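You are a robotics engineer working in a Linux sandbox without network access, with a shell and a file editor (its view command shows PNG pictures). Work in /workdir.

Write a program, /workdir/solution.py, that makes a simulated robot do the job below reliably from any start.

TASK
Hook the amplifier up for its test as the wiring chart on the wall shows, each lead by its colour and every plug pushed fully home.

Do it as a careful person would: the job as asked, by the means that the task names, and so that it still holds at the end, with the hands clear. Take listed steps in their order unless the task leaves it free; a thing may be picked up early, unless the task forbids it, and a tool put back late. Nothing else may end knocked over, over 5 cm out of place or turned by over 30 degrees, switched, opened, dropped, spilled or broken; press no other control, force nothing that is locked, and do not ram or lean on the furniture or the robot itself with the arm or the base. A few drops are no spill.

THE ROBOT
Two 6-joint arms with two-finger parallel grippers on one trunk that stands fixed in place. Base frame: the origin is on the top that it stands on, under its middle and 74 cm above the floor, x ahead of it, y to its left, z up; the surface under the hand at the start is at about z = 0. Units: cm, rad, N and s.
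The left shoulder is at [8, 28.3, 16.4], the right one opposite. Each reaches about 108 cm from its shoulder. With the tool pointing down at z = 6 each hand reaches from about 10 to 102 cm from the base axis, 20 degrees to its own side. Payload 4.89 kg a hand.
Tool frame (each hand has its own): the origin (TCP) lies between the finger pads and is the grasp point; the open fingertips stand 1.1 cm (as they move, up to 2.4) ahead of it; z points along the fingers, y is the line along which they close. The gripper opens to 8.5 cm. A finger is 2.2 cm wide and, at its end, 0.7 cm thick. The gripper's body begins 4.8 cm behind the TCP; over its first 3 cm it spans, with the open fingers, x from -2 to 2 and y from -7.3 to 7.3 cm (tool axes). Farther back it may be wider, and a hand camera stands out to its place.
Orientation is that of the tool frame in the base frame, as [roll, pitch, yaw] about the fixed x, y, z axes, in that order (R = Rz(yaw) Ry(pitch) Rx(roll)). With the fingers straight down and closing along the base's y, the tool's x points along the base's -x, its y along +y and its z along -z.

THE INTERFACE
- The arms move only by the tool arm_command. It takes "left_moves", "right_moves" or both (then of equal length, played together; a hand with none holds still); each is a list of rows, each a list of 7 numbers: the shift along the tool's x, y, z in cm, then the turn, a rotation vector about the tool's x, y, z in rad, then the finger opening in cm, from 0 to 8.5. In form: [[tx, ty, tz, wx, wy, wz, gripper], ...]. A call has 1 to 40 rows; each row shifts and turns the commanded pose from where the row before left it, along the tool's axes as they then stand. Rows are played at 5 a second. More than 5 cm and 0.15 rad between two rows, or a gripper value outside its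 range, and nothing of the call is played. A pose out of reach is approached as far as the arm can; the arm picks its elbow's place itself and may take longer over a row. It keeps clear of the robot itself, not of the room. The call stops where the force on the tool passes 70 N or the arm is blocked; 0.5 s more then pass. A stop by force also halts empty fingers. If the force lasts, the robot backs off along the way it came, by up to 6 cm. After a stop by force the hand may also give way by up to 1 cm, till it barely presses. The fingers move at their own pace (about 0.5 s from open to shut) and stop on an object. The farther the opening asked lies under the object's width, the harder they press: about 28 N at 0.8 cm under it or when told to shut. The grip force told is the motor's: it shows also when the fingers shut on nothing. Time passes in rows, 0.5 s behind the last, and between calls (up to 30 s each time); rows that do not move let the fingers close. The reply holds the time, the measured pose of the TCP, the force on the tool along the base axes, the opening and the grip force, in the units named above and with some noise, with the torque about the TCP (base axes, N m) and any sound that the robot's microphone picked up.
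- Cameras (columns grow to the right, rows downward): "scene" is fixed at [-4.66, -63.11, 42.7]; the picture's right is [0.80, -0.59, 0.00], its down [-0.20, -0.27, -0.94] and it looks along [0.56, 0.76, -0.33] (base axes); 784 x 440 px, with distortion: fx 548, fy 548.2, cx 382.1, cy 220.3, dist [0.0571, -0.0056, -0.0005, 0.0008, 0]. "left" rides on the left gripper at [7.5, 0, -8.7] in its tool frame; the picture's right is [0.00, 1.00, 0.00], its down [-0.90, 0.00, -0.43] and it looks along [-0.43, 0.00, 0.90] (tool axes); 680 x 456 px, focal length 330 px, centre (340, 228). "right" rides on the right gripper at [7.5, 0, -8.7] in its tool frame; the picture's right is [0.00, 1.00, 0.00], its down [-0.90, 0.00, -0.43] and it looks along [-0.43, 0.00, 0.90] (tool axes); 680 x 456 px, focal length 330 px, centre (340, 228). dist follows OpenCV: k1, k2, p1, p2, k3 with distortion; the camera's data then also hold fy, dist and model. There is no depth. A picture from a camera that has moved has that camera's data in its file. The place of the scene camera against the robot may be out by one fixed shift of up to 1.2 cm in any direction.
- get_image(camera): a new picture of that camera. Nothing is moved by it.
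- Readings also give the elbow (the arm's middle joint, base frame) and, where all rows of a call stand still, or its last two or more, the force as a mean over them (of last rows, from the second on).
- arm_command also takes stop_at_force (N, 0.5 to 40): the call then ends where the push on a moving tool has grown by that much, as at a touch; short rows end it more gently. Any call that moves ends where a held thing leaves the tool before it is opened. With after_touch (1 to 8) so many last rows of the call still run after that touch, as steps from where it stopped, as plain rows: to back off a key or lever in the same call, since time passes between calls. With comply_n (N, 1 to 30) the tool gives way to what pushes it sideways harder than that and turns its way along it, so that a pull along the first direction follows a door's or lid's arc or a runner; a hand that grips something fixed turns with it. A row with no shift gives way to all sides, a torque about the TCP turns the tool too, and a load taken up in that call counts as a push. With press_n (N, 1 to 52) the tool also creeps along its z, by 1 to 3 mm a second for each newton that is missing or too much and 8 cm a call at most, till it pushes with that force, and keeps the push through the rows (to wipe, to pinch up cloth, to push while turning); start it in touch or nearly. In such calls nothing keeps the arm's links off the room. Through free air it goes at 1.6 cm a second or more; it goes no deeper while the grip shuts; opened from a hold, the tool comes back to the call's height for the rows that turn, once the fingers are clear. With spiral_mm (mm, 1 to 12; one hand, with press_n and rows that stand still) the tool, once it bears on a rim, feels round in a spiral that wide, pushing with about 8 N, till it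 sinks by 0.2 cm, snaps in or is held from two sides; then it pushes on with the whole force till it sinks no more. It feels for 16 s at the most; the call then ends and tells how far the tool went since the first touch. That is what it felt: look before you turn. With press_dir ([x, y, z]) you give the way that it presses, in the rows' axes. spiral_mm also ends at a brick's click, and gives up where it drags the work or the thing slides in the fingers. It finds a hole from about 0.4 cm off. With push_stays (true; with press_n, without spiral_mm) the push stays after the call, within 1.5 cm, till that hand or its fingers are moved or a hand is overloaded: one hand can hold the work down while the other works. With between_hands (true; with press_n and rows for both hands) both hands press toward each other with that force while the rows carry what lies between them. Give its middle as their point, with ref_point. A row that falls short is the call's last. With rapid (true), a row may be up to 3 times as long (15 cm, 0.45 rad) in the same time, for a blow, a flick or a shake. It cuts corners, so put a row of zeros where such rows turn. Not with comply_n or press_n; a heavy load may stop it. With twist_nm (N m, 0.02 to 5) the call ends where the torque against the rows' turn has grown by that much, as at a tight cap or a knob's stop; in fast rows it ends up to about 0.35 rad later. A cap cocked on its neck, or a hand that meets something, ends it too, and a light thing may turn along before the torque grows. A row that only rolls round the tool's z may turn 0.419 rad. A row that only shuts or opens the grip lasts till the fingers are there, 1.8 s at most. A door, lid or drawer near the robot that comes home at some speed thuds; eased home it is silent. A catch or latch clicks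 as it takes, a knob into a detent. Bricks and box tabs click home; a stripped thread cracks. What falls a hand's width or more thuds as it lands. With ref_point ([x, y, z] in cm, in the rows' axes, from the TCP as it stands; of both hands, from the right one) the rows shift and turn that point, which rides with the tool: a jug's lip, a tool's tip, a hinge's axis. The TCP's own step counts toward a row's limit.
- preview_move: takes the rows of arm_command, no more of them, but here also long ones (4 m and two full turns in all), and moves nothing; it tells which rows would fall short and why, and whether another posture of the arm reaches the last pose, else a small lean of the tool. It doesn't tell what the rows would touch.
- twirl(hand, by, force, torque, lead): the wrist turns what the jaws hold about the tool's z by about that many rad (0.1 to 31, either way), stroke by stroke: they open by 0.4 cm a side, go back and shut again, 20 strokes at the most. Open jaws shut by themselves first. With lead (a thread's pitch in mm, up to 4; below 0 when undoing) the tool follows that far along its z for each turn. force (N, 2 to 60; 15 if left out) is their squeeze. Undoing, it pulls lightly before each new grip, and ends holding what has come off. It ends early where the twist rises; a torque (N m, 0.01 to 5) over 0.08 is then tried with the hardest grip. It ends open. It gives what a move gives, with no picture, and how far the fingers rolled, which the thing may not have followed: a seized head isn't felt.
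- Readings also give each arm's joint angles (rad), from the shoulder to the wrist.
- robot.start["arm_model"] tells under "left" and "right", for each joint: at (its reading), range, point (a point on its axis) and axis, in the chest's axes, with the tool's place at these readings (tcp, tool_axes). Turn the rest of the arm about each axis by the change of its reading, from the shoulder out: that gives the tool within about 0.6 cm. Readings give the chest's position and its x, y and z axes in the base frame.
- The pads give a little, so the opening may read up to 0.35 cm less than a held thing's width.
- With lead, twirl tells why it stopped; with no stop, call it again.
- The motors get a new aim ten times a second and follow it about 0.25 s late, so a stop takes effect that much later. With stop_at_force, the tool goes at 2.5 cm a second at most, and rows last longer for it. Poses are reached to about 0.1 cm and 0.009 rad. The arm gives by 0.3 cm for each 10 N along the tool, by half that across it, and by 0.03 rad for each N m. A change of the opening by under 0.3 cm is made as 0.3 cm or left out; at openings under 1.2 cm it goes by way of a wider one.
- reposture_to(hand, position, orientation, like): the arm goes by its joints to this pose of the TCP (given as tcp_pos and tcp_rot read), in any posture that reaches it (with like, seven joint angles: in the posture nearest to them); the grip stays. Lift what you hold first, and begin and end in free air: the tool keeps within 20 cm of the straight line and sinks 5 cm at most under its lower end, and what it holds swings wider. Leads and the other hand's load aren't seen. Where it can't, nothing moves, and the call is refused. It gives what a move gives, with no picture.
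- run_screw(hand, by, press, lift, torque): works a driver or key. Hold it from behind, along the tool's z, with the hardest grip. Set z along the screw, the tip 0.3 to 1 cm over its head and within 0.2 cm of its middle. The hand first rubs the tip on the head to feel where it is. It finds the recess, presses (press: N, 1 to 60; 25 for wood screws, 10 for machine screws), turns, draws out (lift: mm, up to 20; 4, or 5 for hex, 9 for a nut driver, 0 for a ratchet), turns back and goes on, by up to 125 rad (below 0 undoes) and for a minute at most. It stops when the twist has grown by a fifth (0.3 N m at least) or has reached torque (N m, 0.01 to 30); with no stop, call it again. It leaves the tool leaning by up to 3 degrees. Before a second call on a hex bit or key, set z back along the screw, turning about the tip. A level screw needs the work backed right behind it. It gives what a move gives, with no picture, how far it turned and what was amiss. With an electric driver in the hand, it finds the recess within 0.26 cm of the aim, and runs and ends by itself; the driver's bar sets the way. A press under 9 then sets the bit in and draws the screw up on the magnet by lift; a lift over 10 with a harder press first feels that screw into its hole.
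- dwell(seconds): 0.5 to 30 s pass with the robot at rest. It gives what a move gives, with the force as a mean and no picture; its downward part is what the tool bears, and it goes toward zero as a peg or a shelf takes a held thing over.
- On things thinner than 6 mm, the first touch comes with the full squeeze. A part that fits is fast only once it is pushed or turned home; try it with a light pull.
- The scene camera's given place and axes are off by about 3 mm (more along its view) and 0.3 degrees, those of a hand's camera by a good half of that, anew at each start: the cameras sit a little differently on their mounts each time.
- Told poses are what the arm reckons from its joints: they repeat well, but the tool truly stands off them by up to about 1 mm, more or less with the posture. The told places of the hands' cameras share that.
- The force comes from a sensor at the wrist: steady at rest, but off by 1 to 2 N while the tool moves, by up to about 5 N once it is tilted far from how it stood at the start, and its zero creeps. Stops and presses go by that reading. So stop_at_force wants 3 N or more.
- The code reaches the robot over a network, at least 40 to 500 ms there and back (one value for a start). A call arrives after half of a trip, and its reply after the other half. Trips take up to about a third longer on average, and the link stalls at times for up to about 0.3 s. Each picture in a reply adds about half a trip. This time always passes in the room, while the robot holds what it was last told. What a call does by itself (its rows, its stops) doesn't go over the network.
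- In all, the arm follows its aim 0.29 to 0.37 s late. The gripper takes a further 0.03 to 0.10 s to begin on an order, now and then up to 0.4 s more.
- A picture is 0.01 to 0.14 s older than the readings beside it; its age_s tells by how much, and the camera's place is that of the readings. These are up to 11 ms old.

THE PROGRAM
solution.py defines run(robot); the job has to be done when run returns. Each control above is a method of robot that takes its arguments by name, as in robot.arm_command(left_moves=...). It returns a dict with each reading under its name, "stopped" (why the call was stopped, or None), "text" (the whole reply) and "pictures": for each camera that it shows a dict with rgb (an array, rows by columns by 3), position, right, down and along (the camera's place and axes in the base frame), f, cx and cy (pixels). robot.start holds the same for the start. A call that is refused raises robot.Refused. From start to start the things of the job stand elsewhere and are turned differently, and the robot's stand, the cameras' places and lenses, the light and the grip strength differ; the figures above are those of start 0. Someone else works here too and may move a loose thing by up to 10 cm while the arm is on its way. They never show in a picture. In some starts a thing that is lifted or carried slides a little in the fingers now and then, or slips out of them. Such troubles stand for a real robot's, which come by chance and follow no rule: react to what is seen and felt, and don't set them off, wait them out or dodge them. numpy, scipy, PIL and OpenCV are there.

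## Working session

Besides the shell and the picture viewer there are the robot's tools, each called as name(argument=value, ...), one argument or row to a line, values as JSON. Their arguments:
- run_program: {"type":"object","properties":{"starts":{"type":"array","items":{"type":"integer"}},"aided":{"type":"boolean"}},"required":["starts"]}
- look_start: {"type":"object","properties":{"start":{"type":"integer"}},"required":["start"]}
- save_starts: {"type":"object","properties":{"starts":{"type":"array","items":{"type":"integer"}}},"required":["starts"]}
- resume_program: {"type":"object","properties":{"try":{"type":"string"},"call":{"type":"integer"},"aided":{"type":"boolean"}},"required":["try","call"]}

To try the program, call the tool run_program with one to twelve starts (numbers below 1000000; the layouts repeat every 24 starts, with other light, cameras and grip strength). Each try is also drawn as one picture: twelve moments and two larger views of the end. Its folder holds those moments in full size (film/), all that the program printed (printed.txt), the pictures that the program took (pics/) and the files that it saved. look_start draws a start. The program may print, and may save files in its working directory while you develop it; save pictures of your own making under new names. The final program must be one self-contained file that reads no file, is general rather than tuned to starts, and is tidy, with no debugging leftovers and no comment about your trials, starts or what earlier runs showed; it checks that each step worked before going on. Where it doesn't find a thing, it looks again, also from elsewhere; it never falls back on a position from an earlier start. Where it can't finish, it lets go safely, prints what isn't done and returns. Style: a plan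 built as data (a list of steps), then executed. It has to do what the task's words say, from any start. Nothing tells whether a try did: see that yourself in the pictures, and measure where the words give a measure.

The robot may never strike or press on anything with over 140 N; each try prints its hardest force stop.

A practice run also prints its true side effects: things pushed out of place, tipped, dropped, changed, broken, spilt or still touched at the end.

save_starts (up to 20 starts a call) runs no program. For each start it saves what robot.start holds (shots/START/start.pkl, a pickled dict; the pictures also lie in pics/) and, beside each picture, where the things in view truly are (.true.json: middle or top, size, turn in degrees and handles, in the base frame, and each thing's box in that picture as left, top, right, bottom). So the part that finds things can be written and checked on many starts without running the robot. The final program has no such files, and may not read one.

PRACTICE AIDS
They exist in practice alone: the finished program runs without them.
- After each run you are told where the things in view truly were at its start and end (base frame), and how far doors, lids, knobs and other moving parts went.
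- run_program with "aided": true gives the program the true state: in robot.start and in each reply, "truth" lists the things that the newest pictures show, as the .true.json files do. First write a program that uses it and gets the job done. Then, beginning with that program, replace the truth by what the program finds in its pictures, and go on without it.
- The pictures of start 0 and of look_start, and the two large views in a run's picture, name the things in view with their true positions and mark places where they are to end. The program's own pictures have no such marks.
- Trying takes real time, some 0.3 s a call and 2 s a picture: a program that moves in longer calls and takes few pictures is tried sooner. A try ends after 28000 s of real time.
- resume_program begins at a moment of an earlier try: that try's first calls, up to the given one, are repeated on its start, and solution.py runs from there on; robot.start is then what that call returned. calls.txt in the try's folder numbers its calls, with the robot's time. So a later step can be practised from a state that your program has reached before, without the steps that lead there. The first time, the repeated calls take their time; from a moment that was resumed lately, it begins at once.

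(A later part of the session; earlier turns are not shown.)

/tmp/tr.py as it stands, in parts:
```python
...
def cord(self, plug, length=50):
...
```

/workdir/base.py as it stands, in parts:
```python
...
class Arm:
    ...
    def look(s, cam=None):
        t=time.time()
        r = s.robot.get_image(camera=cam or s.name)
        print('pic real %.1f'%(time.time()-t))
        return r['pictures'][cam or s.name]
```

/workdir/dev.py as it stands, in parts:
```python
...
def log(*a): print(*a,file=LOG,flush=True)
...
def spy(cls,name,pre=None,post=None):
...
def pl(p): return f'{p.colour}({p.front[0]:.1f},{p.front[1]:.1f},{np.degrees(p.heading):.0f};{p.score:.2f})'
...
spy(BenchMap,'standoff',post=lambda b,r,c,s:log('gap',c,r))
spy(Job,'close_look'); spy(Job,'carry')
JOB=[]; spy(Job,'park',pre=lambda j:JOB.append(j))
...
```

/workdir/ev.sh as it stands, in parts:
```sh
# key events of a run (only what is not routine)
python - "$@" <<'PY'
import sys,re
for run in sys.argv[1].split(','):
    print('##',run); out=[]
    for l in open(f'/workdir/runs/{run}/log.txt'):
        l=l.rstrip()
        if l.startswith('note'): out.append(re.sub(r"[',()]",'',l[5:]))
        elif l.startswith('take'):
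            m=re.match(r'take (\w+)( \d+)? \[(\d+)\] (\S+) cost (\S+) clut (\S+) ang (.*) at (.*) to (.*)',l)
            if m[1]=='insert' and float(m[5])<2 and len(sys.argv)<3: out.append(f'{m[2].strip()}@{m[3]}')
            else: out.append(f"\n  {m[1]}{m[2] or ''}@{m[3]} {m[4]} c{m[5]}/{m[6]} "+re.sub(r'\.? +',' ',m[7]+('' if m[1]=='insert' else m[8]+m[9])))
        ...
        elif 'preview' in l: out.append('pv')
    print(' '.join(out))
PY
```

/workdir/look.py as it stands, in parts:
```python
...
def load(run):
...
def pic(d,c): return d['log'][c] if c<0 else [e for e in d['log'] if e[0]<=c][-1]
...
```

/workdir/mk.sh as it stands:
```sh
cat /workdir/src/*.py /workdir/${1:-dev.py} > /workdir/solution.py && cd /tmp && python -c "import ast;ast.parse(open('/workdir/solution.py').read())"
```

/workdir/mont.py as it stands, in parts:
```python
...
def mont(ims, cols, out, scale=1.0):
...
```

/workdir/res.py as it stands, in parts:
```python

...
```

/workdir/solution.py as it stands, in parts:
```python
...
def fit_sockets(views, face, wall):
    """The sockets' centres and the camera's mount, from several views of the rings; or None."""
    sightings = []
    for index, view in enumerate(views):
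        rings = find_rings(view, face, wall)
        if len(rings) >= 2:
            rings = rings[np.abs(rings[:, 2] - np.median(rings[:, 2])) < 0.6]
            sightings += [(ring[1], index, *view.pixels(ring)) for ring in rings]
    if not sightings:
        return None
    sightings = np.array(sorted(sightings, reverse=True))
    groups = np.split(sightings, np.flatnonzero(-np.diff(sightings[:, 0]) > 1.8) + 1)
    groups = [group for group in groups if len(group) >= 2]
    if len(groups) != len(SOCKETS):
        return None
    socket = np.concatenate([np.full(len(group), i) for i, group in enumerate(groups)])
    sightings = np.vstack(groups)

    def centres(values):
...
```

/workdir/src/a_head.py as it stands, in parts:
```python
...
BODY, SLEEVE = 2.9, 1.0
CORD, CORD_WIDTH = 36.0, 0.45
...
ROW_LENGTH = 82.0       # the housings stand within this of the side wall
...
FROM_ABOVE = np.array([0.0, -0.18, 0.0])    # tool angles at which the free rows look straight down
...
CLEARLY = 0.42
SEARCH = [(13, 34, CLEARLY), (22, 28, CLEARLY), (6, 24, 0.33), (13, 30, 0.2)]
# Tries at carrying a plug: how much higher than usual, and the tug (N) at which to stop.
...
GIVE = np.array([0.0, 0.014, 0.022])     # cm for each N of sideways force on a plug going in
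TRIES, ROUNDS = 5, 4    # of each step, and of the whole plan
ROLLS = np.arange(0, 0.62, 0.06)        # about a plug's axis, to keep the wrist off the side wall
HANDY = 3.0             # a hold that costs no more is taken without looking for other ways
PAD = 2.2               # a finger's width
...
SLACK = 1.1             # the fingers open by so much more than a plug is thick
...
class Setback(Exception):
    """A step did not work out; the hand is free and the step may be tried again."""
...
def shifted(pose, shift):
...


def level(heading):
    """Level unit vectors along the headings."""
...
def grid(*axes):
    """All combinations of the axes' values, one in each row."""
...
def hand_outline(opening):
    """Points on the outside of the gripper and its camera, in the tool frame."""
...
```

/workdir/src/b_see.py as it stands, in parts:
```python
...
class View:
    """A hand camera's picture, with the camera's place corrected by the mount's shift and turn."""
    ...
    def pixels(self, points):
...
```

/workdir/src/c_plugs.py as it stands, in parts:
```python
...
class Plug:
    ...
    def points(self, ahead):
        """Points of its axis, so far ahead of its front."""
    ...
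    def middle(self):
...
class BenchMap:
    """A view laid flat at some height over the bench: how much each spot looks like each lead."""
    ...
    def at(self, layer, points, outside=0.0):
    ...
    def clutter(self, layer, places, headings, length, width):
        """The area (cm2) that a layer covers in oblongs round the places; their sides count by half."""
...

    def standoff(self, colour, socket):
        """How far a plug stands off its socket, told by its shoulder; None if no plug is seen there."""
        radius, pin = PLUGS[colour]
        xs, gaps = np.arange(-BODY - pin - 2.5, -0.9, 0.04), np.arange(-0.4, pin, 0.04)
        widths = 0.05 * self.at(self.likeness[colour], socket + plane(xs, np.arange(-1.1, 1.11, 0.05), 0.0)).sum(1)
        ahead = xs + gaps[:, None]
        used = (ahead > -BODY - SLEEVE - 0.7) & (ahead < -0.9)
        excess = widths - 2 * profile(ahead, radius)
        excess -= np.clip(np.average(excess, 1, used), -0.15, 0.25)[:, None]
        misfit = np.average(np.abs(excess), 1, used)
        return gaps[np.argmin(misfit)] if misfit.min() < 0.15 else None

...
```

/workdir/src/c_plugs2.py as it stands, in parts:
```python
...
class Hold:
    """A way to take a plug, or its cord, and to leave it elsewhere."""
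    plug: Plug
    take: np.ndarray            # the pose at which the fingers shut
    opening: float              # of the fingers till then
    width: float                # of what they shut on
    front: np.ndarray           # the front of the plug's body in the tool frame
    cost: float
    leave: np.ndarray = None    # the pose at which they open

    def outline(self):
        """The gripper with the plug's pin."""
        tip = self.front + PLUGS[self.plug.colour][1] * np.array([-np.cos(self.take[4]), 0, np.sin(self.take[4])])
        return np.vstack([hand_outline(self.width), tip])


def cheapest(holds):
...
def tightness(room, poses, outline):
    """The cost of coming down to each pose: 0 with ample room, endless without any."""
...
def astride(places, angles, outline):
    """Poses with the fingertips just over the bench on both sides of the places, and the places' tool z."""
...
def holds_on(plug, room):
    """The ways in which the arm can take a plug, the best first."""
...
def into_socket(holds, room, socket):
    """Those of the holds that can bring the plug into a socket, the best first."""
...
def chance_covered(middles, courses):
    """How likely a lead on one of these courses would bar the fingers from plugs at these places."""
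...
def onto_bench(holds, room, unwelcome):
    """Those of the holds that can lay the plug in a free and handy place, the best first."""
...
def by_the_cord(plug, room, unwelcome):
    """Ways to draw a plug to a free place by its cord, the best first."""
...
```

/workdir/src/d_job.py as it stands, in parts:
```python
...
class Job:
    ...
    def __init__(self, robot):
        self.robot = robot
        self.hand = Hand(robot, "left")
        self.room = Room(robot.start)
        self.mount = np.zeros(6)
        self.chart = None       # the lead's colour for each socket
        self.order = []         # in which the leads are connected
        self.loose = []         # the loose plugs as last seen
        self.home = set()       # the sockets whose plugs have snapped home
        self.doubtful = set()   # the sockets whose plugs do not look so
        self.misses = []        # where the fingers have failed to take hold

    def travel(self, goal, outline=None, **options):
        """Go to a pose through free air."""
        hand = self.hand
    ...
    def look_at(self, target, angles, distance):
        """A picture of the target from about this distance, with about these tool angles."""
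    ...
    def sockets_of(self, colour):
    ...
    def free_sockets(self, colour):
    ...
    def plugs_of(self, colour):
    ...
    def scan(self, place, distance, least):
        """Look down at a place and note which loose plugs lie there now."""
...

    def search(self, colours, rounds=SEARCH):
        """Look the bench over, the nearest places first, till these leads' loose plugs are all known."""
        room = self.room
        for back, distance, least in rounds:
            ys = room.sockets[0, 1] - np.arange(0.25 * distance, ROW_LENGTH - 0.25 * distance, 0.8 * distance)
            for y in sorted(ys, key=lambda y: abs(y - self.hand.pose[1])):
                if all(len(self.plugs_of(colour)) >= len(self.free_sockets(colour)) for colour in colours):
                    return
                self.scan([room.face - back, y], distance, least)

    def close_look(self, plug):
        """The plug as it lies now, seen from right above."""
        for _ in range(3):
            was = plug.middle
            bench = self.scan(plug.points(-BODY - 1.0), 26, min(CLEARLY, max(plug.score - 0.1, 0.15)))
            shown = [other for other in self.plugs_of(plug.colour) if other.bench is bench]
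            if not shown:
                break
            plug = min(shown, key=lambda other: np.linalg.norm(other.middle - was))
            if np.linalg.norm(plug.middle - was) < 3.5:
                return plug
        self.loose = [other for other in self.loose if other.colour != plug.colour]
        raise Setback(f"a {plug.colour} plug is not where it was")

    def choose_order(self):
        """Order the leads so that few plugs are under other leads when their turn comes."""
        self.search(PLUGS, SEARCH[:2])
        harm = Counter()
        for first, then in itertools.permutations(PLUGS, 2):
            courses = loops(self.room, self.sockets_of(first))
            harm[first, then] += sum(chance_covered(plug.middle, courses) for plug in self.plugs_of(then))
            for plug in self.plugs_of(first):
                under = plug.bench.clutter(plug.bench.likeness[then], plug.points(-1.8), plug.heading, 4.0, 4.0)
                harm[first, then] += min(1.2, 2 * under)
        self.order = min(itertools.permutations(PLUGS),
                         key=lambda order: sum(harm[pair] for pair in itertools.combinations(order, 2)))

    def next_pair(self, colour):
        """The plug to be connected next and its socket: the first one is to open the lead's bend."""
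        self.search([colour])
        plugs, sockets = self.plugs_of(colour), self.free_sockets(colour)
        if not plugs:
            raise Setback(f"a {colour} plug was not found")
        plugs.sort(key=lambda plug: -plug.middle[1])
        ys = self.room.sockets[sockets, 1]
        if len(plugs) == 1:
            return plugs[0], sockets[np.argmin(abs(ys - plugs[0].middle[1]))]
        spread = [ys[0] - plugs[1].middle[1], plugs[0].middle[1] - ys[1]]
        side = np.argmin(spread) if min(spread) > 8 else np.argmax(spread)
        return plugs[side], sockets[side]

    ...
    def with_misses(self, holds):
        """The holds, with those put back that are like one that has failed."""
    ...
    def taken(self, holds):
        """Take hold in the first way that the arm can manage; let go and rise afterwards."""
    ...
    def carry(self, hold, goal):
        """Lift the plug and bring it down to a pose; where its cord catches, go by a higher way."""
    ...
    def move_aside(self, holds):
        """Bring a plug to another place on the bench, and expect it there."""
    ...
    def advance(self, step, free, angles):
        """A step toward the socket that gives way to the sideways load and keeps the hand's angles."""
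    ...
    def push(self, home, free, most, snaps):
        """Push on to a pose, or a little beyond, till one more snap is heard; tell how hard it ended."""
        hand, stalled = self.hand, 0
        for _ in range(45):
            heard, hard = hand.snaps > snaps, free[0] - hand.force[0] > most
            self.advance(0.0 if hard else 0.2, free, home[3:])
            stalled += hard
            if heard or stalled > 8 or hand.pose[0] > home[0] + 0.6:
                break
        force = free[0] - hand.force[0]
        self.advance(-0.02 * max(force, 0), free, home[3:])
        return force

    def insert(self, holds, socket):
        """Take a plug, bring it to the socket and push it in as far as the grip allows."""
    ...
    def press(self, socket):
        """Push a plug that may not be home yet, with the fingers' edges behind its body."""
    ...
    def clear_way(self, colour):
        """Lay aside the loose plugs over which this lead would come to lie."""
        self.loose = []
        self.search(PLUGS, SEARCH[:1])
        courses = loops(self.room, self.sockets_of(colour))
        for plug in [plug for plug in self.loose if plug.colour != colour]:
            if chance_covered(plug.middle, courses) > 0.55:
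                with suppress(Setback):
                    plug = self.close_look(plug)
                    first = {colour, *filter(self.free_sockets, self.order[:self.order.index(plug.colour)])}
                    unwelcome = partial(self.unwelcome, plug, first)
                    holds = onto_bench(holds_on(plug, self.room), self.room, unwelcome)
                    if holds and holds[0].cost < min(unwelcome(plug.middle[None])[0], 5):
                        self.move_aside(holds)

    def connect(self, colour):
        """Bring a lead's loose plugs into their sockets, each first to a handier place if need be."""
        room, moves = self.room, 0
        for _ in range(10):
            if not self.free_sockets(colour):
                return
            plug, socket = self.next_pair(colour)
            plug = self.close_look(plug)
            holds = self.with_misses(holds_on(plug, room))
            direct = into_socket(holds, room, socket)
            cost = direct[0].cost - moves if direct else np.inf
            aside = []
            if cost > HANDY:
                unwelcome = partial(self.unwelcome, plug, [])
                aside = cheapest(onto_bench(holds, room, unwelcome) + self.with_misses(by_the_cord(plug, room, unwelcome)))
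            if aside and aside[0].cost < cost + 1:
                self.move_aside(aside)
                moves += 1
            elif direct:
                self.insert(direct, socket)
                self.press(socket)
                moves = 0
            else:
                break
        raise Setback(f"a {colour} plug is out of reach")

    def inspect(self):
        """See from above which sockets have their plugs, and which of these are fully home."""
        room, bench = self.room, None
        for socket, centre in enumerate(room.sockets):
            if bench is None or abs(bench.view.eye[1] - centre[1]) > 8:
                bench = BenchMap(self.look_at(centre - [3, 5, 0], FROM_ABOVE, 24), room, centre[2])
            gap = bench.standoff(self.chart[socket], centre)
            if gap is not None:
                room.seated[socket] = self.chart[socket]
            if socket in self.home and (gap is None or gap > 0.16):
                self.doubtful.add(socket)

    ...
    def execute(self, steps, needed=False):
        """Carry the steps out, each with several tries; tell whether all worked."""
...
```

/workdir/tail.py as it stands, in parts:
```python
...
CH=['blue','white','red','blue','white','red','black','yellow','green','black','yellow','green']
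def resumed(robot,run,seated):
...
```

View /workdir/v/t.png

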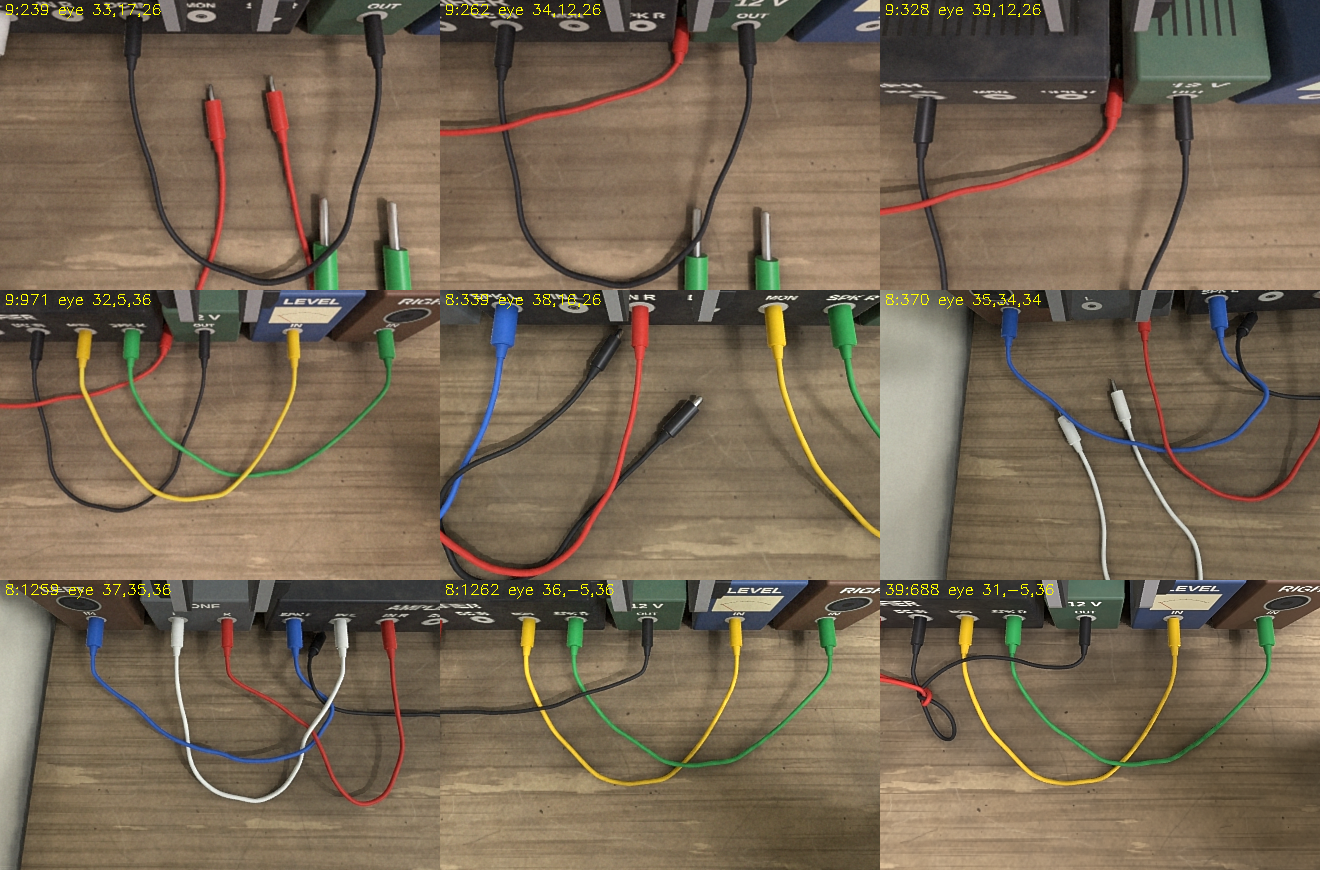

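```bash
cd /workdir; cp -r src old/src_018; python - <<'E'
def sub(f,a,b):
    s=open(f).read(); assert s.count(a)==1,(f,a,s.count(a)); open(f,'w').write(s.replace(a,b))
A,C1,C2,D='src/a_head.py','src/c_plugs.py','src/c_plugs2.py','src/d_job.py'
sub(A,"(6, 24, 0.33), (13, 30, 0.2)]","(6, 24, 0.36)]")
sub(C1,'''    def standoff(self, colour, socket):''','''    def cord(self, colour):
        """Places along a lead's cord, and its direction at each."""
        like = self.likeness[colour]
        cells = np.argwhere(like[::3, ::3] > 0.6) * 3
        places = np.column_stack([cells * self.STEP + self.corner, np.full(len(cells), CORD_WIDTH / 2)])
        headings = np.arange(-np.pi / 2, np.pi / 2, np.pi / 16)
        lines = places[:, None, None] + np.linspace(-1.5, 1.5, 11)[:, None] * level(headings)[:, None]
        beside = 0.65 * level(headings + np.pi / 2)[:, None]
        fit = (self.at(like, lines) - self.at(like, lines + beside) - self.at(like, lines - beside)).mean(-1)
        clear = fit.max(1) > 0.65
        return places[clear], headings[fit[clear].argmax(1)]

    def standoff(self, colour, socket):''')
sub(C2,'''        """The gripper with the plug's pin."""
''','''        """The gripper, with the pin if it holds a plug."""
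        if self.front is None:
            return hand_outline(self.width)
''')
sub(C2,'''    plug: Plug
    take:''','''    plug: Plug                  # None where it is hidden
    take:''')
sub(C2,'''# the front of the plug's body in the tool frame''','''# of the plug's body in the tool frame; None on a cord''')
open(C2,'a').write('''

def out_by_the_cord(bench, room, colour, remoteness, height):
    """Ways to lift a cord, with the fingertips at this height, and lay it down farther from the housings."""
    places, headings = bench.cord(colour)
    if not len(places):
        return []
    opening = CORD_WIDTH + 1.3 * SLACK
    outline = hand_outline(opening)
    others = np.max([like for name, like in bench.likeness.items() if name != colour], 0)
    cost = (remoteness(places) + 5 * bench.clutter(others, places, headings, PAD + 0.3, opening + 1.4)
            + 0.1 * np.linalg.norm(places[:, :2] - bench.view.eye[:2], axis=1))
    anchors = room.sockets[[socket for socket, seated in room.seated.items() if seated == colour]]
    askew, tilt = grid([-0.5, 0, 0.5], [0, 0.2, 0.4]).T
    pulls = grid(np.arange(-15, -4.9, 2), np.arange(-12, 12.1, 2), [0])
    holds = []
    for index in np.argsort(cost)[:240:4]:
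        place = places[index]
        takes = astride(place, np.column_stack([headings[index] + askew, tilt, 0 * tilt]), outline)[0]
        taking = 2 * askew ** 2 + 2 * tilt ** 2 + tightness(room, takes, outline)
        take = takes[np.argmin(taking)]
        stretch = sum(np.linalg.norm(place + pulls - anchor, axis=1) - np.linalg.norm(place - anchor)
                      for anchor in anchors)
        laying = (tightness(room, shifted(take, pulls), outline) + 0.25 * pulls[:, 0] + 0.05 * np.abs(pulls[:, 1])
                  + 0.5 * np.maximum(stretch, 0))
        if taking.min() + laying.min() < np.inf:
            holds.append(Hold(None, shifted(take, [0, 0, height]), opening, CORD_WIDTH, None,
                              cost[index] + taking.min() + laying.min(),
                              shifted(take, pulls[np.argmin(laying)] + [0, 0, 2.0])))
    return cheapest(holds)
''')
sub(D,'''        self.misses = []        # where the fingers have failed to take hold
''','''        self.misses = []        # where the fingers have failed to take hold
        self.fruitless = 0      # how many goes at a plug there have been since one went in
        self.heights = itertools.cycle([0.0, 1.8])      # of the fingertips, for cords that may hang or lie
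''')
sub(D,'''    def search(self, colours, rounds=SEARCH):
        """Look the bench over, the nearest places first, till these leads' loose plugs are all known."""
        room = self.room
        for back, distance, least in rounds:
            ys = room.sockets[0, 1] - np.arange(0.25 * distance, ROW_LENGTH - 0.25 * distance, 0.8 * distance)
            for y in sorted(ys, key=lambda y: abs(y - self.hand.pose[1])):
                if all(len(self.plugs_of(colour)) >= len(self.free_sockets(colour)) for colour in colours):
                    return
                self.scan([room.face - back, y], distance, least)
''','''    def scans(self, rounds):
        """Look the bench over, the nearest places first."""
        room = self.room
        for back, distance, least in rounds:
            ys = room.sockets[0, 1] - np.arange(0.25 * distance, ROW_LENGTH - 0.25 * distance, 0.8 * distance)
            for y in sorted(ys, key=lambda y: abs(y - self.hand.pose[1])):
                yield self.scan([room.face - back, y], distance, least)

    def search(self, colours, rounds=SEARCH):
        """Look till these leads' loose plugs are all known, or the rounds are over."""
        for _ in itertools.chain([None], self.scans(rounds)):
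            if all(len(self.plugs_of(colour)) >= len(self.free_sockets(colour)) for colour in colours):
                return
''')
sub(D,"max(plug.score - 0.1, 0.15)","max(plug.score - 0.1, 0.28)")
sub(D,'''            harm[first, then] += sum(chance_covered(plug.middle, courses) for plug in self.plugs_of(then))
''','''            left, right = self.room.sockets[self.sockets_of(first), 1]
            for plug in self.plugs_of(then):
                hampered = chance_covered(plug.middle, courses) + 0.4 * (right < plug.middle[1] < left)
                harm[first, then] += hampered * (2.0 if then == "black" else 1.0)   # the hardest to see
''')
sub(D,'''        self.search([colour])
        plugs, sockets = self.plugs_of(colour), self.free_sockets(colour)
        if not plugs:
            raise Setback(f"a {colour} plug was not found")
        plugs.sort(key=lambda plug: -plug.middle[1])
''','''        plugs, sockets = sorted(self.plugs_of(colour), key=lambda plug: -plug.middle[1]), self.free_sockets(colour)
''')
sub(D,"min(spread) > 8 else","min(spread) > 5.5 else")
sub(D,'''            heard, hard = hand.snaps > snaps, free[0] - hand.force[0] > most
            self.advance(0.0 if hard else 0.2, free, home[3:])
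            stalled += hard
            if heard or stalled > 8 or hand.pose[0] > home[0] + 0.6:
                break
''','''            heard, force = hand.snaps > snaps, free[0] - hand.force[0]
            self.advance(0.0 if force > most else 0.2, free, home[3:])
            stalled += force > most
            if heard and force > FIRM or stalled > 8 or hand.pose[0] > home[0] + 0.6:
                break
''')
sub(D,'''"""Push on to a pose, or a little beyond, till one more snap is heard; tell how hard it ended."""''',
 '''"""Push to a pose or a little beyond, till one more snap and then firmly; tell how hard it ended."""''')
sub(A,"TRIES, ROUNDS =","FIRM = 18.0             # N with which a plug is pushed on after its snap\nTRIES, ROUNDS =")
sub(D,"gap > 0.16","gap > 0.1")
s=open(D).read()
i=s.index('    def connect(self, colour):'); j=s.index('    def inspect(self):')
s=s[:i]+'''    def fish_out(self, colour, plug=None):
        """Lift a lead's loose end into the open by its cord, as its plug is hidden or hard to get at."""
        room, height = self.room, next(self.heights)

        def remoteness(places):
            if plug:
                return 0.3 * np.linalg.norm(places - plug.middle, axis=1)
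            return sum(-0.3 * np.minimum(np.linalg.norm(places - room.sockets[socket], axis=1), 30)
                       for socket in self.sockets_of(colour) if socket in room.seated)

        def holds_in(benches):
            holds = self.with_misses(hold for bench in benches
                                     for hold in out_by_the_cord(bench, room, colour, remoteness, height))
            if not holds:
                raise Setback(f"the {colour} lead's loose end is out of reach")
            return holds

        place = plug.points(-BODY - 3) if plug else holds_in(self.scans(SEARCH[:1]))[0].take
        holds = holds_in([self.scan(place, 26, CLEARLY)])
        if np.linalg.norm(holds[0].take[:2] - place[:2]) > 2.5:
            holds = holds_in([self.scan(holds[0].take, 26, CLEARLY)])
        self.loose = [other for other in self.loose if other.colour != colour]
        with self.taken(holds) as hold:
            self.carry(hold, hold.leave)

    def connect_plug(self, plug, socket):
        """Put a plug into its socket or, if it lies badly for that, bring it to a handier place."""
        room = self.room
        holds = self.with_misses(holds_on(plug, room))
        direct = into_socket(holds, room, socket)
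        cost = direct[0].cost - self.fruitless if direct else np.inf
        aside = []
        if cost > HANDY:
            unwelcome = partial(self.unwelcome, plug, [])
            aside = cheapest(onto_bench(holds, room, unwelcome) + self.with_misses(by_the_cord(plug, room, unwelcome)))
        self.fruitless += 1
        if self.fruitless % 5 == 0 or not (aside or direct):
            self.fish_out(plug.colour, plug)
        elif aside and aside[0].cost < cost + 1:
            self.move_aside(aside)
        else:
            self.insert(direct, socket)
            self.press(socket)
            if socket in room.seated:
                self.fruitless = 0

    def connect(self, colour):
        """Bring a lead's loose plugs into their sockets."""
        for _ in range(10):
            self.search([colour])
            if not self.free_sockets(colour):
                return
            if self.plugs_of(colour):
                plug, socket = self.next_pair(colour)
                self.connect_plug(self.close_look(plug), socket)
            else:
                self.fish_out(colour)
        raise Setback(f"the {colour} lead is not connected yet")

'''+s[j:]
open(D,'w').write(s)
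s=open('dev.py').read()
s=s.replace("spy(Job,'close_look')","spy(Job,'fish_out',pre=lambda j,c,p=None:log('note FISH',c,j.robot.n,pl(p) if p else ''))\nspy(Job,'close_look')")
open('dev.py','w').write(s)
E
sh mk.sh; cat > /tmp/t3.py <<'E'
exec(open('/workdir/look.py').read().split("if __name__")[0])
import time
ims=[]
for run,calls,col,seated in [('018_start9',[262,328,-2,-1],'red',[0,1,2,3,4,6,9]),('018_start8',[370,-2,-1],'black',[0,2,3,5,7,8,9,10,11]),('018_start39',[-1,-2],'white',[4])]:
    d,room=load(run); CH=['blue','white','red','blue','white','red','black','yellow','green','black','yellow','green']
    room.seated={i:CH[i] for i in seated}
    anchor=[room.sockets[i] for i in seated if CH[i]==col][0]
    for c in calls:
        n,p,_=pic(d,c); v=View(p,d['mount']); b=BenchMap(v,room); t=time.time()
        P,H=b.cord(col)
        holds=out_by_the_cord(b,room,col,lambda q:-0.3*np.minimum(np.linalg.norm(q-anchor,axis=1),30),0)
        im=np.ascontiguousarray(p['rgb'][:290,:,::-1])
        for u in v.pixels(P+[0,0,.5]): cv2.circle(im,tuple(u.astype(int).tolist()),1,(255,255,0),-1)
        if holds:
            h=holds[0]; print(run,n,len(P),'%.1f'%h.cost,h.take.round(1),h.leave[:3].round(1),'%.1fs'%(time.time()-t))
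            a,e=(tuple(v.pixels(q[:3]*[1,1,0]).astype(int).tolist()) for q in (h.take,h.leave)); cv2.arrowedLine(im,a,e,(255,0,255),2)
        ims.append(cv2.rotate(im[:,120:560].copy(),cv2.ROTATE_180))
mont(ims,3,'/workdir/v/t.png',0.9)
E
python /tmp/t3.py
```

```text
018_start9 262 192 -9.9 [38.8 11.6  2.7 -0.3  0.4  0. ] [25.8 13.6  4.7] 0.5s
018_start9 328 159 -11.4 [38.9 12.   2.7 -0.3  0.2  0. ] [25.9 16.   4.7] 0.4s
018_start9 968 176 -7.0 [35.8 19.1  2.5 -0.9  0.   0. ] [24.8 25.1  4.5] 0.5s
018_start9 971 160 -10.8 [39.6 11.4  2.7 -0.1  0.2  0. ] [24.6 17.4  4.7] 0.4s
018_start8 370 154 -9.7 [38.9 21.3  2.5  1.4  0.   0. ] [23.9  9.3  4.5] 0.5s
018_start8 1259 159 -9.7 [38.6 21.4  2.5  1.4  0.   0. ] [23.6  9.4  4.5] 0.5s
018_start8 1262 105 -9.0 [38.6 23.3  2.5  1.4  0.   0. ] [23.6 11.3  4.5] 0.3s
018_start39 685 204 -5.9 [31.2 38.2  2.5  0.2  0.   0. ] [26.2 26.2  4.5] 0.4s
```

View /workdir/v/t.png

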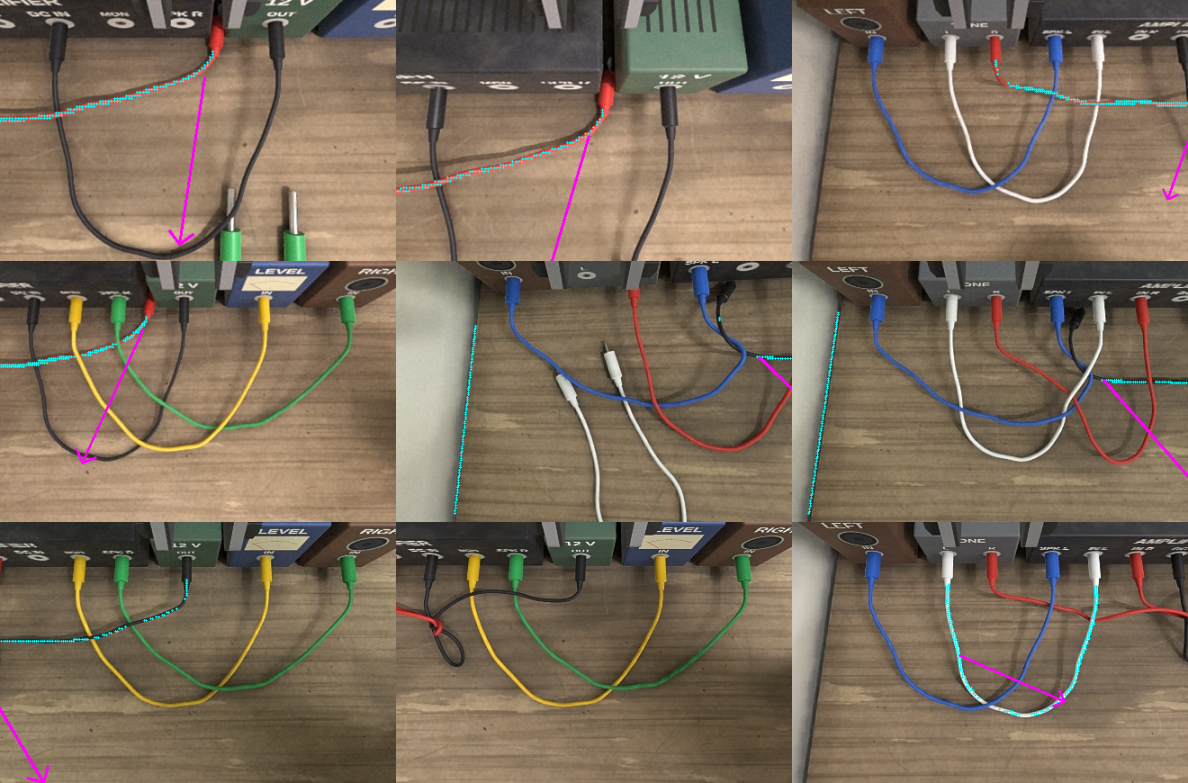

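```bash
cd /workdir; python - <<'E'
def sub(f,a,b):
    s=open(f).read(); assert s.count(a)==1,(f,a,s.count(a)); open(f,'w').write(s.replace(a,b))
sub('src/c_plugs2.py','''    for index in np.argsort(cost)[:240:4]:
''','''    for index in np.argsort(cost + 50 * (room.distance(places) < 1.5))[:240:4]:
''')
E
grep -E "^\s+\[(262|370)\]|^\s+\[(261|369)\]" runs/018_start9/log.txt runs/018_start8/log.txt | cut -c1-130
cat > exp.py <<'E'
def run(robot):
    nine=robot.start['time']<T9
    job=resumed(robot,*(('018_start9',[0,1,2,3,4,6,9]) if nine else ('018_start8',[0,2,3,5,7,8,9,10,11]))); r=job.robot
    job.execute([('connect','red' if nine else 'black')]); print(job.room.seated.keys(),job.home)
    job.look_at([job.room.face-11,job.room.wall-40,0],FROM_ABOVE,36)
    pickle.dump(dict(log=r.pics,mount=job.mount,sockets=job.room.sockets,face=job.room.face,wall=job.room.wall),open('run.pkl','wb'))
T9=700
E
cat dev.py res.py exp.py > tail.py; sh mk.sh tail.py
```

```text
runs/018_start9/log.txt:  [261] t=630 (7) n=9 {'stop_at_force': 12.0} [39.54 12.23 16.09] F [-0.5, 0.0, -1.1] o 2.28 
runs/018_start9/log.txt:  [262] pic
runs/018_start9/log.txt:  [369] t=914 (2) n=1  [35.22 27.73  2.72] F [0.2, 0.6, 0.9] o 0.3  left_mean force: [0.07, 0.67, 1.07]
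runs/018_start9/log.txt:  [370] t=916 (5) n=8 {'stop_at_force': 8} [35.41 28.35  3.38] F [1.6, -4.4, 0.4] o 0.3 stopped in row 6 (
runs/018_start8/log.txt:  [261] t=582 (1) n=1  [44.32  3.46  5.94] F [-13.9, 2.2, 1.0] o 1.47 
runs/018_start8/log.txt:  [262] t=583 (2) n=1  [44.54  3.47  5.9 ] F [-11.7, -0.8, -0.2] o 1.47 
runs/018_start8/log.txt:  [369] t=854 (5) n=6 {'stop_at_force': 12.0} [40.47 35.68 23.76] F [0.4, -0.1, -1.0] o 2.35 
runs/018_start8/log.txt:  [370] pic
```

resume_program(
  try="018_start9",
  call=261,
)

```text
start 9: the program ran to its end; ended at 888 s after 89 calls; force stops 0; side effects: none; picture: runs/019_start9/film.png
truly, at the start (base frame, cm): blue patch lead middle [25.2, 37.1, 0.3]; blue plug middle [37.3, 38.8, 0.8], turned 87.0 degrees; blue plug middle [37.0, 34.1, 0.8], turned 87.0 degrees; white patch lead middle [21.0, 60.0, 0.3]; white plug middle [32.5, 58.8, 0.6], turned 68.0 degrees; white plug middle [30.7, 54.3, 0.6], turned 68.0 degrees; red patch lead middle [24.8, 14.3, 0.3]; red plug middle [35.6, 17.3, 0.6], turned 99.0 degrees; red plug middle [36.3, 12.6, 0.6], turned 99.0 degrees; black patch lead middle [23.8, 24.5, 0.3]; black plug middle [33.8, 29.5, 0.6], turned 104.0 degrees; black plug middle [35.0, 24.9, 0.6], turned 104.0 degrees; yellow patch lead middle [26.3, -8.6, 0.3]; yellow plug middle [37.6, -6.6, 0.6], turned 88.0 degrees; yellow plug middle [37.4, -11.4, 0.6], turned 88.0 degrees; green patch lead middle [14.5, 7.8, 0.3]
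truly, at the end (base frame, cm): blue patch lead middle [31.1, 47.5, 2.0]; blue plug middle [42.0, 57.7, 4.0], turned 90.0 degrees; blue plug middle [42.0, 37.5, 4.0], turned 90.0 degrees; white patch lead middle [30.7, 40.7, 1.9]; white plug middle [41.2, 49.3, 4.0], turned 90.0 degrees; white plug middle [41.2, 32.7, 4.0], turned 90.0 degrees; red patch lead middle [31.0, 34.9, 2.0]; red plug middle [41.2, 44.3, 4.0], turned 90.0 degrees; red plug middle [41.2, 27.9, 4.0], turned 90.0 degrees; black patch lead middle [30.7, 15.1, 1.9]; black plug middle [40.8, 23.1, 3.9], turned 90.0 degrees; black plug middle [41.0, 6.1, 4.0], turned 90.0 degrees; yellow patch lead middle [26.3, -8.6, 0.3]; yellow plug middle [37.6, -6.6, 0.6], turned 88.0 degrees; yellow plug middle [37.4, -11.4, 0.6], turned 88.0 degrees; green patch lead middle [14.5, 7.8, 0.3]
dict_keys([0, 1, 2, 3, 4, 6, 9, 5]) {5}
```

resume_program(
  try="018_start8",
  call=369,
)

```text
start 8: the program ran to its end; ended at 1397 s after 153 calls; force stops 0; side effects: none; picture: runs/020_start8/film.png
truly, at the start (base frame, cm): blue patch lead middle [29.2, 31.2, 0.5]; blue plug middle [41.1, 34.3, 0.8], turned 99.0 degrees; blue plug middle [41.1, 29.4, 0.7], turned 90.0 degrees; white patch lead middle [26.9, 33.8, 0.4]; white plug middle [35.9, 42.2, 0.6], turned 125.0 degrees; white plug middle [37.3, 36.4, 0.6], turned 119.0 degrees; red patch lead middle [24.5, 12.3, 0.3]; red plug middle [35.9, 11.4, 0.6], turned 73.0 degrees; red plug middle [34.5, 6.8, 0.6], turned 73.0 degrees; black patch lead middle [30.3, 24.3, 0.3]; black plug middle [41.3, 22.4, 0.6], turned 70.0 degrees; black plug middle [39.5, 18.1, 0.6], turned 68.0 degrees; yellow patch lead middle [21.7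, -15.1, 0.3]; yellow plug middle [32.3, -10.9, 0.6], turned 100.0 degrees; yellow plug middle [33.1, -15.6, 0.6], turned 100.0 degrees; green patch lead middle [26.9, -4.5, 0.3]
truly, at the end (base frame, cm): blue patch lead middle [37.5, 34.7, 2.7]; blue plug middle [47.0, 47.7, 4.0], turned 90.0 degrees; blue plug middle [47.0, 27.5, 4.0], turned 90.0 degrees; white patch lead middle [26.7, 35.4, 0.3]; white plug middle [35.9, 42.2, 0.6], turned 119.0 degrees; white plug middle [38.2, 36.9, 0.6], turned 107.0 degrees; red patch lead middle [35.6, 26.2, 2.1]; red plug middle [46.2, 34.3, 4.0], turned 90.0 degrees; red plug middle [46.1, 17.9, 4.0], turned 90.0 degrees; black patch lead middle [39.7, 12.3, 3.1]; black plug middle [45.7, 24.2, 1.3], turned 169.0 degrees; black plug middle [46.0, -3.9, 4.0], turned 90.0 degrees; yellow patch lead middle [36.3, -2.3, 1.8]; yellow plug middle [46.2, 8.3, 4.0], turned 91.0 degrees; yellow plug middle [46.2, -12.9, 4.0], turned 90.0 degrees; green patch lead middle [37.2, -9.2, 2.2]
connect black - a black plug is not where it was
connect black - a black plug is not where it was
connect black - a black plug is not where it was
connect black - a black plug is not where it was
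connect black - a black plug is not where it was
dict_keys([0, 2, 3, 5, 7, 8, 9, 10, 11]) set()
```

```bash
cd /workdir; sh ev.sh 019_start9,020_start8 x | cut -c1-250 | awk '!(/!! (connect|close_look)/ && seen[$0]++>1)'; grep -E "^loose .*black" runs/020_start8/log.txt | head -8| cut -c1-150; grep -E "^prof" runs/019_start9/log.txt | cut -c1-200
```

```text
## 019_start9
FISH red 33 
  insert 5@63 red(27.7,11.7,-88;0.71) c0.6/0.02 [-88 10 0.] sp
## 020_start8

  !! close_look a black plug is not where it was 
  !! connect a black plug is not where it was 
  !! close_look a black plug is not where it was 
  !! connect a black plug is not where it was 
  !! connect a black plug is not where it was
loose black(47.4,23.1,-40;0.48) white(39.5,37.3,18;0.79)
loose black(47.4,23.2,-38;0.50) white(39.6,37.3,18;0.80)
loose black(47.4,23.0,-40;0.45) white(39.5,37.3,18;0.79)
loose black(47.3,23.1,-40;0.48) white(39.6,37.3,18;0.79)
loose black(47.4,23.2,-38;0.50) white(39.6,37.3,18;0.79)
prof red -0.61:5:-1,2 -0.52:8:2,2 -0.49:15:1,5 -0.42:20:1,2 -0.42:24:2,1 -0.23:25:1,1 0.07:20*:1,-3 0.21:25:-1,-1 0.20:7:-2,-3 tilt 0.17 0.02
```

```bash
cd /workdir; python - <<'E'
def sub(f,a,b):
    s=open(f).read(); assert s.count(a)==1,(f,a,s.count(a)); open(f,'w').write(s.replace(a,b))
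D='src/d_job.py'
sub(D,'"""The plug as it lies now, seen from right above."""','"""The plug as it lies now, seen from right above; None if it is not there."""')
sub(D,'''        raise Setback(f"a {plug.colour} plug is not where it was")
''','''        return None
''')
sub(D,'''            if chance_covered(plug.middle, courses) > 0.55:
                with suppress(Setback):
                    plug = self.close_look(plug)
                    first = {colour, *filter(self.free_sockets, self.order[:self.order.index(plug.colour)])}
                    unwelcome = partial(self.unwelcome, plug, first)
                    holds = onto_bench(holds_on(plug, self.room), self.room, unwelcome)
                    if holds and holds[0].cost < min(unwelcome(plug.middle[None])[0], 5):
                        self.move_aside(holds)
''','''            plug = chance_covered(plug.middle, courses) > 0.55 and self.close_look(plug)
            if plug:
                first = {colour, *filter(self.free_sockets, self.order[:self.order.index(plug.colour)])}
                unwelcome = partial(self.unwelcome, plug, first)
                holds = onto_bench(holds_on(plug, self.room), self.room, unwelcome)
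                if holds and holds[0].cost < min(unwelcome(plug.middle[None])[0], 5):
                    with suppress(Setback):
                        self.move_aside(holds)
''')
sub(D,'''        for _ in range(10):
            self.search([colour])
            if not self.free_sockets(colour):
                return
            if self.plugs_of(colour):
                plug, socket = self.next_pair(colour)
                self.connect_plug(self.close_look(plug), socket)
            else:
                self.fish_out(colour)
''','''        missed = False      # whether the last close look found nothing
        for _ in range(12):
            if not self.free_sockets(colour):
                return
            self.search([colour])
            sighted, socket = self.next_pair(colour) if self.plugs_of(colour) else (None, None)
            plug = sighted and self.close_look(sighted)
            if plug:
                self.connect_plug(plug, socket)
            elif missed or not sighted:
                self.fish_out(colour)
            missed = not (plug or missed)
''')
sub('dev.py',"spy(Job,'close_look')","spy(Job,'close_look',post=lambda j,r,p:r or log('note lost',p.colour))")
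E
sh mk.sh; python -m pyflakes solution.py 2>/dev/null | head
```

```text
(no output)
```

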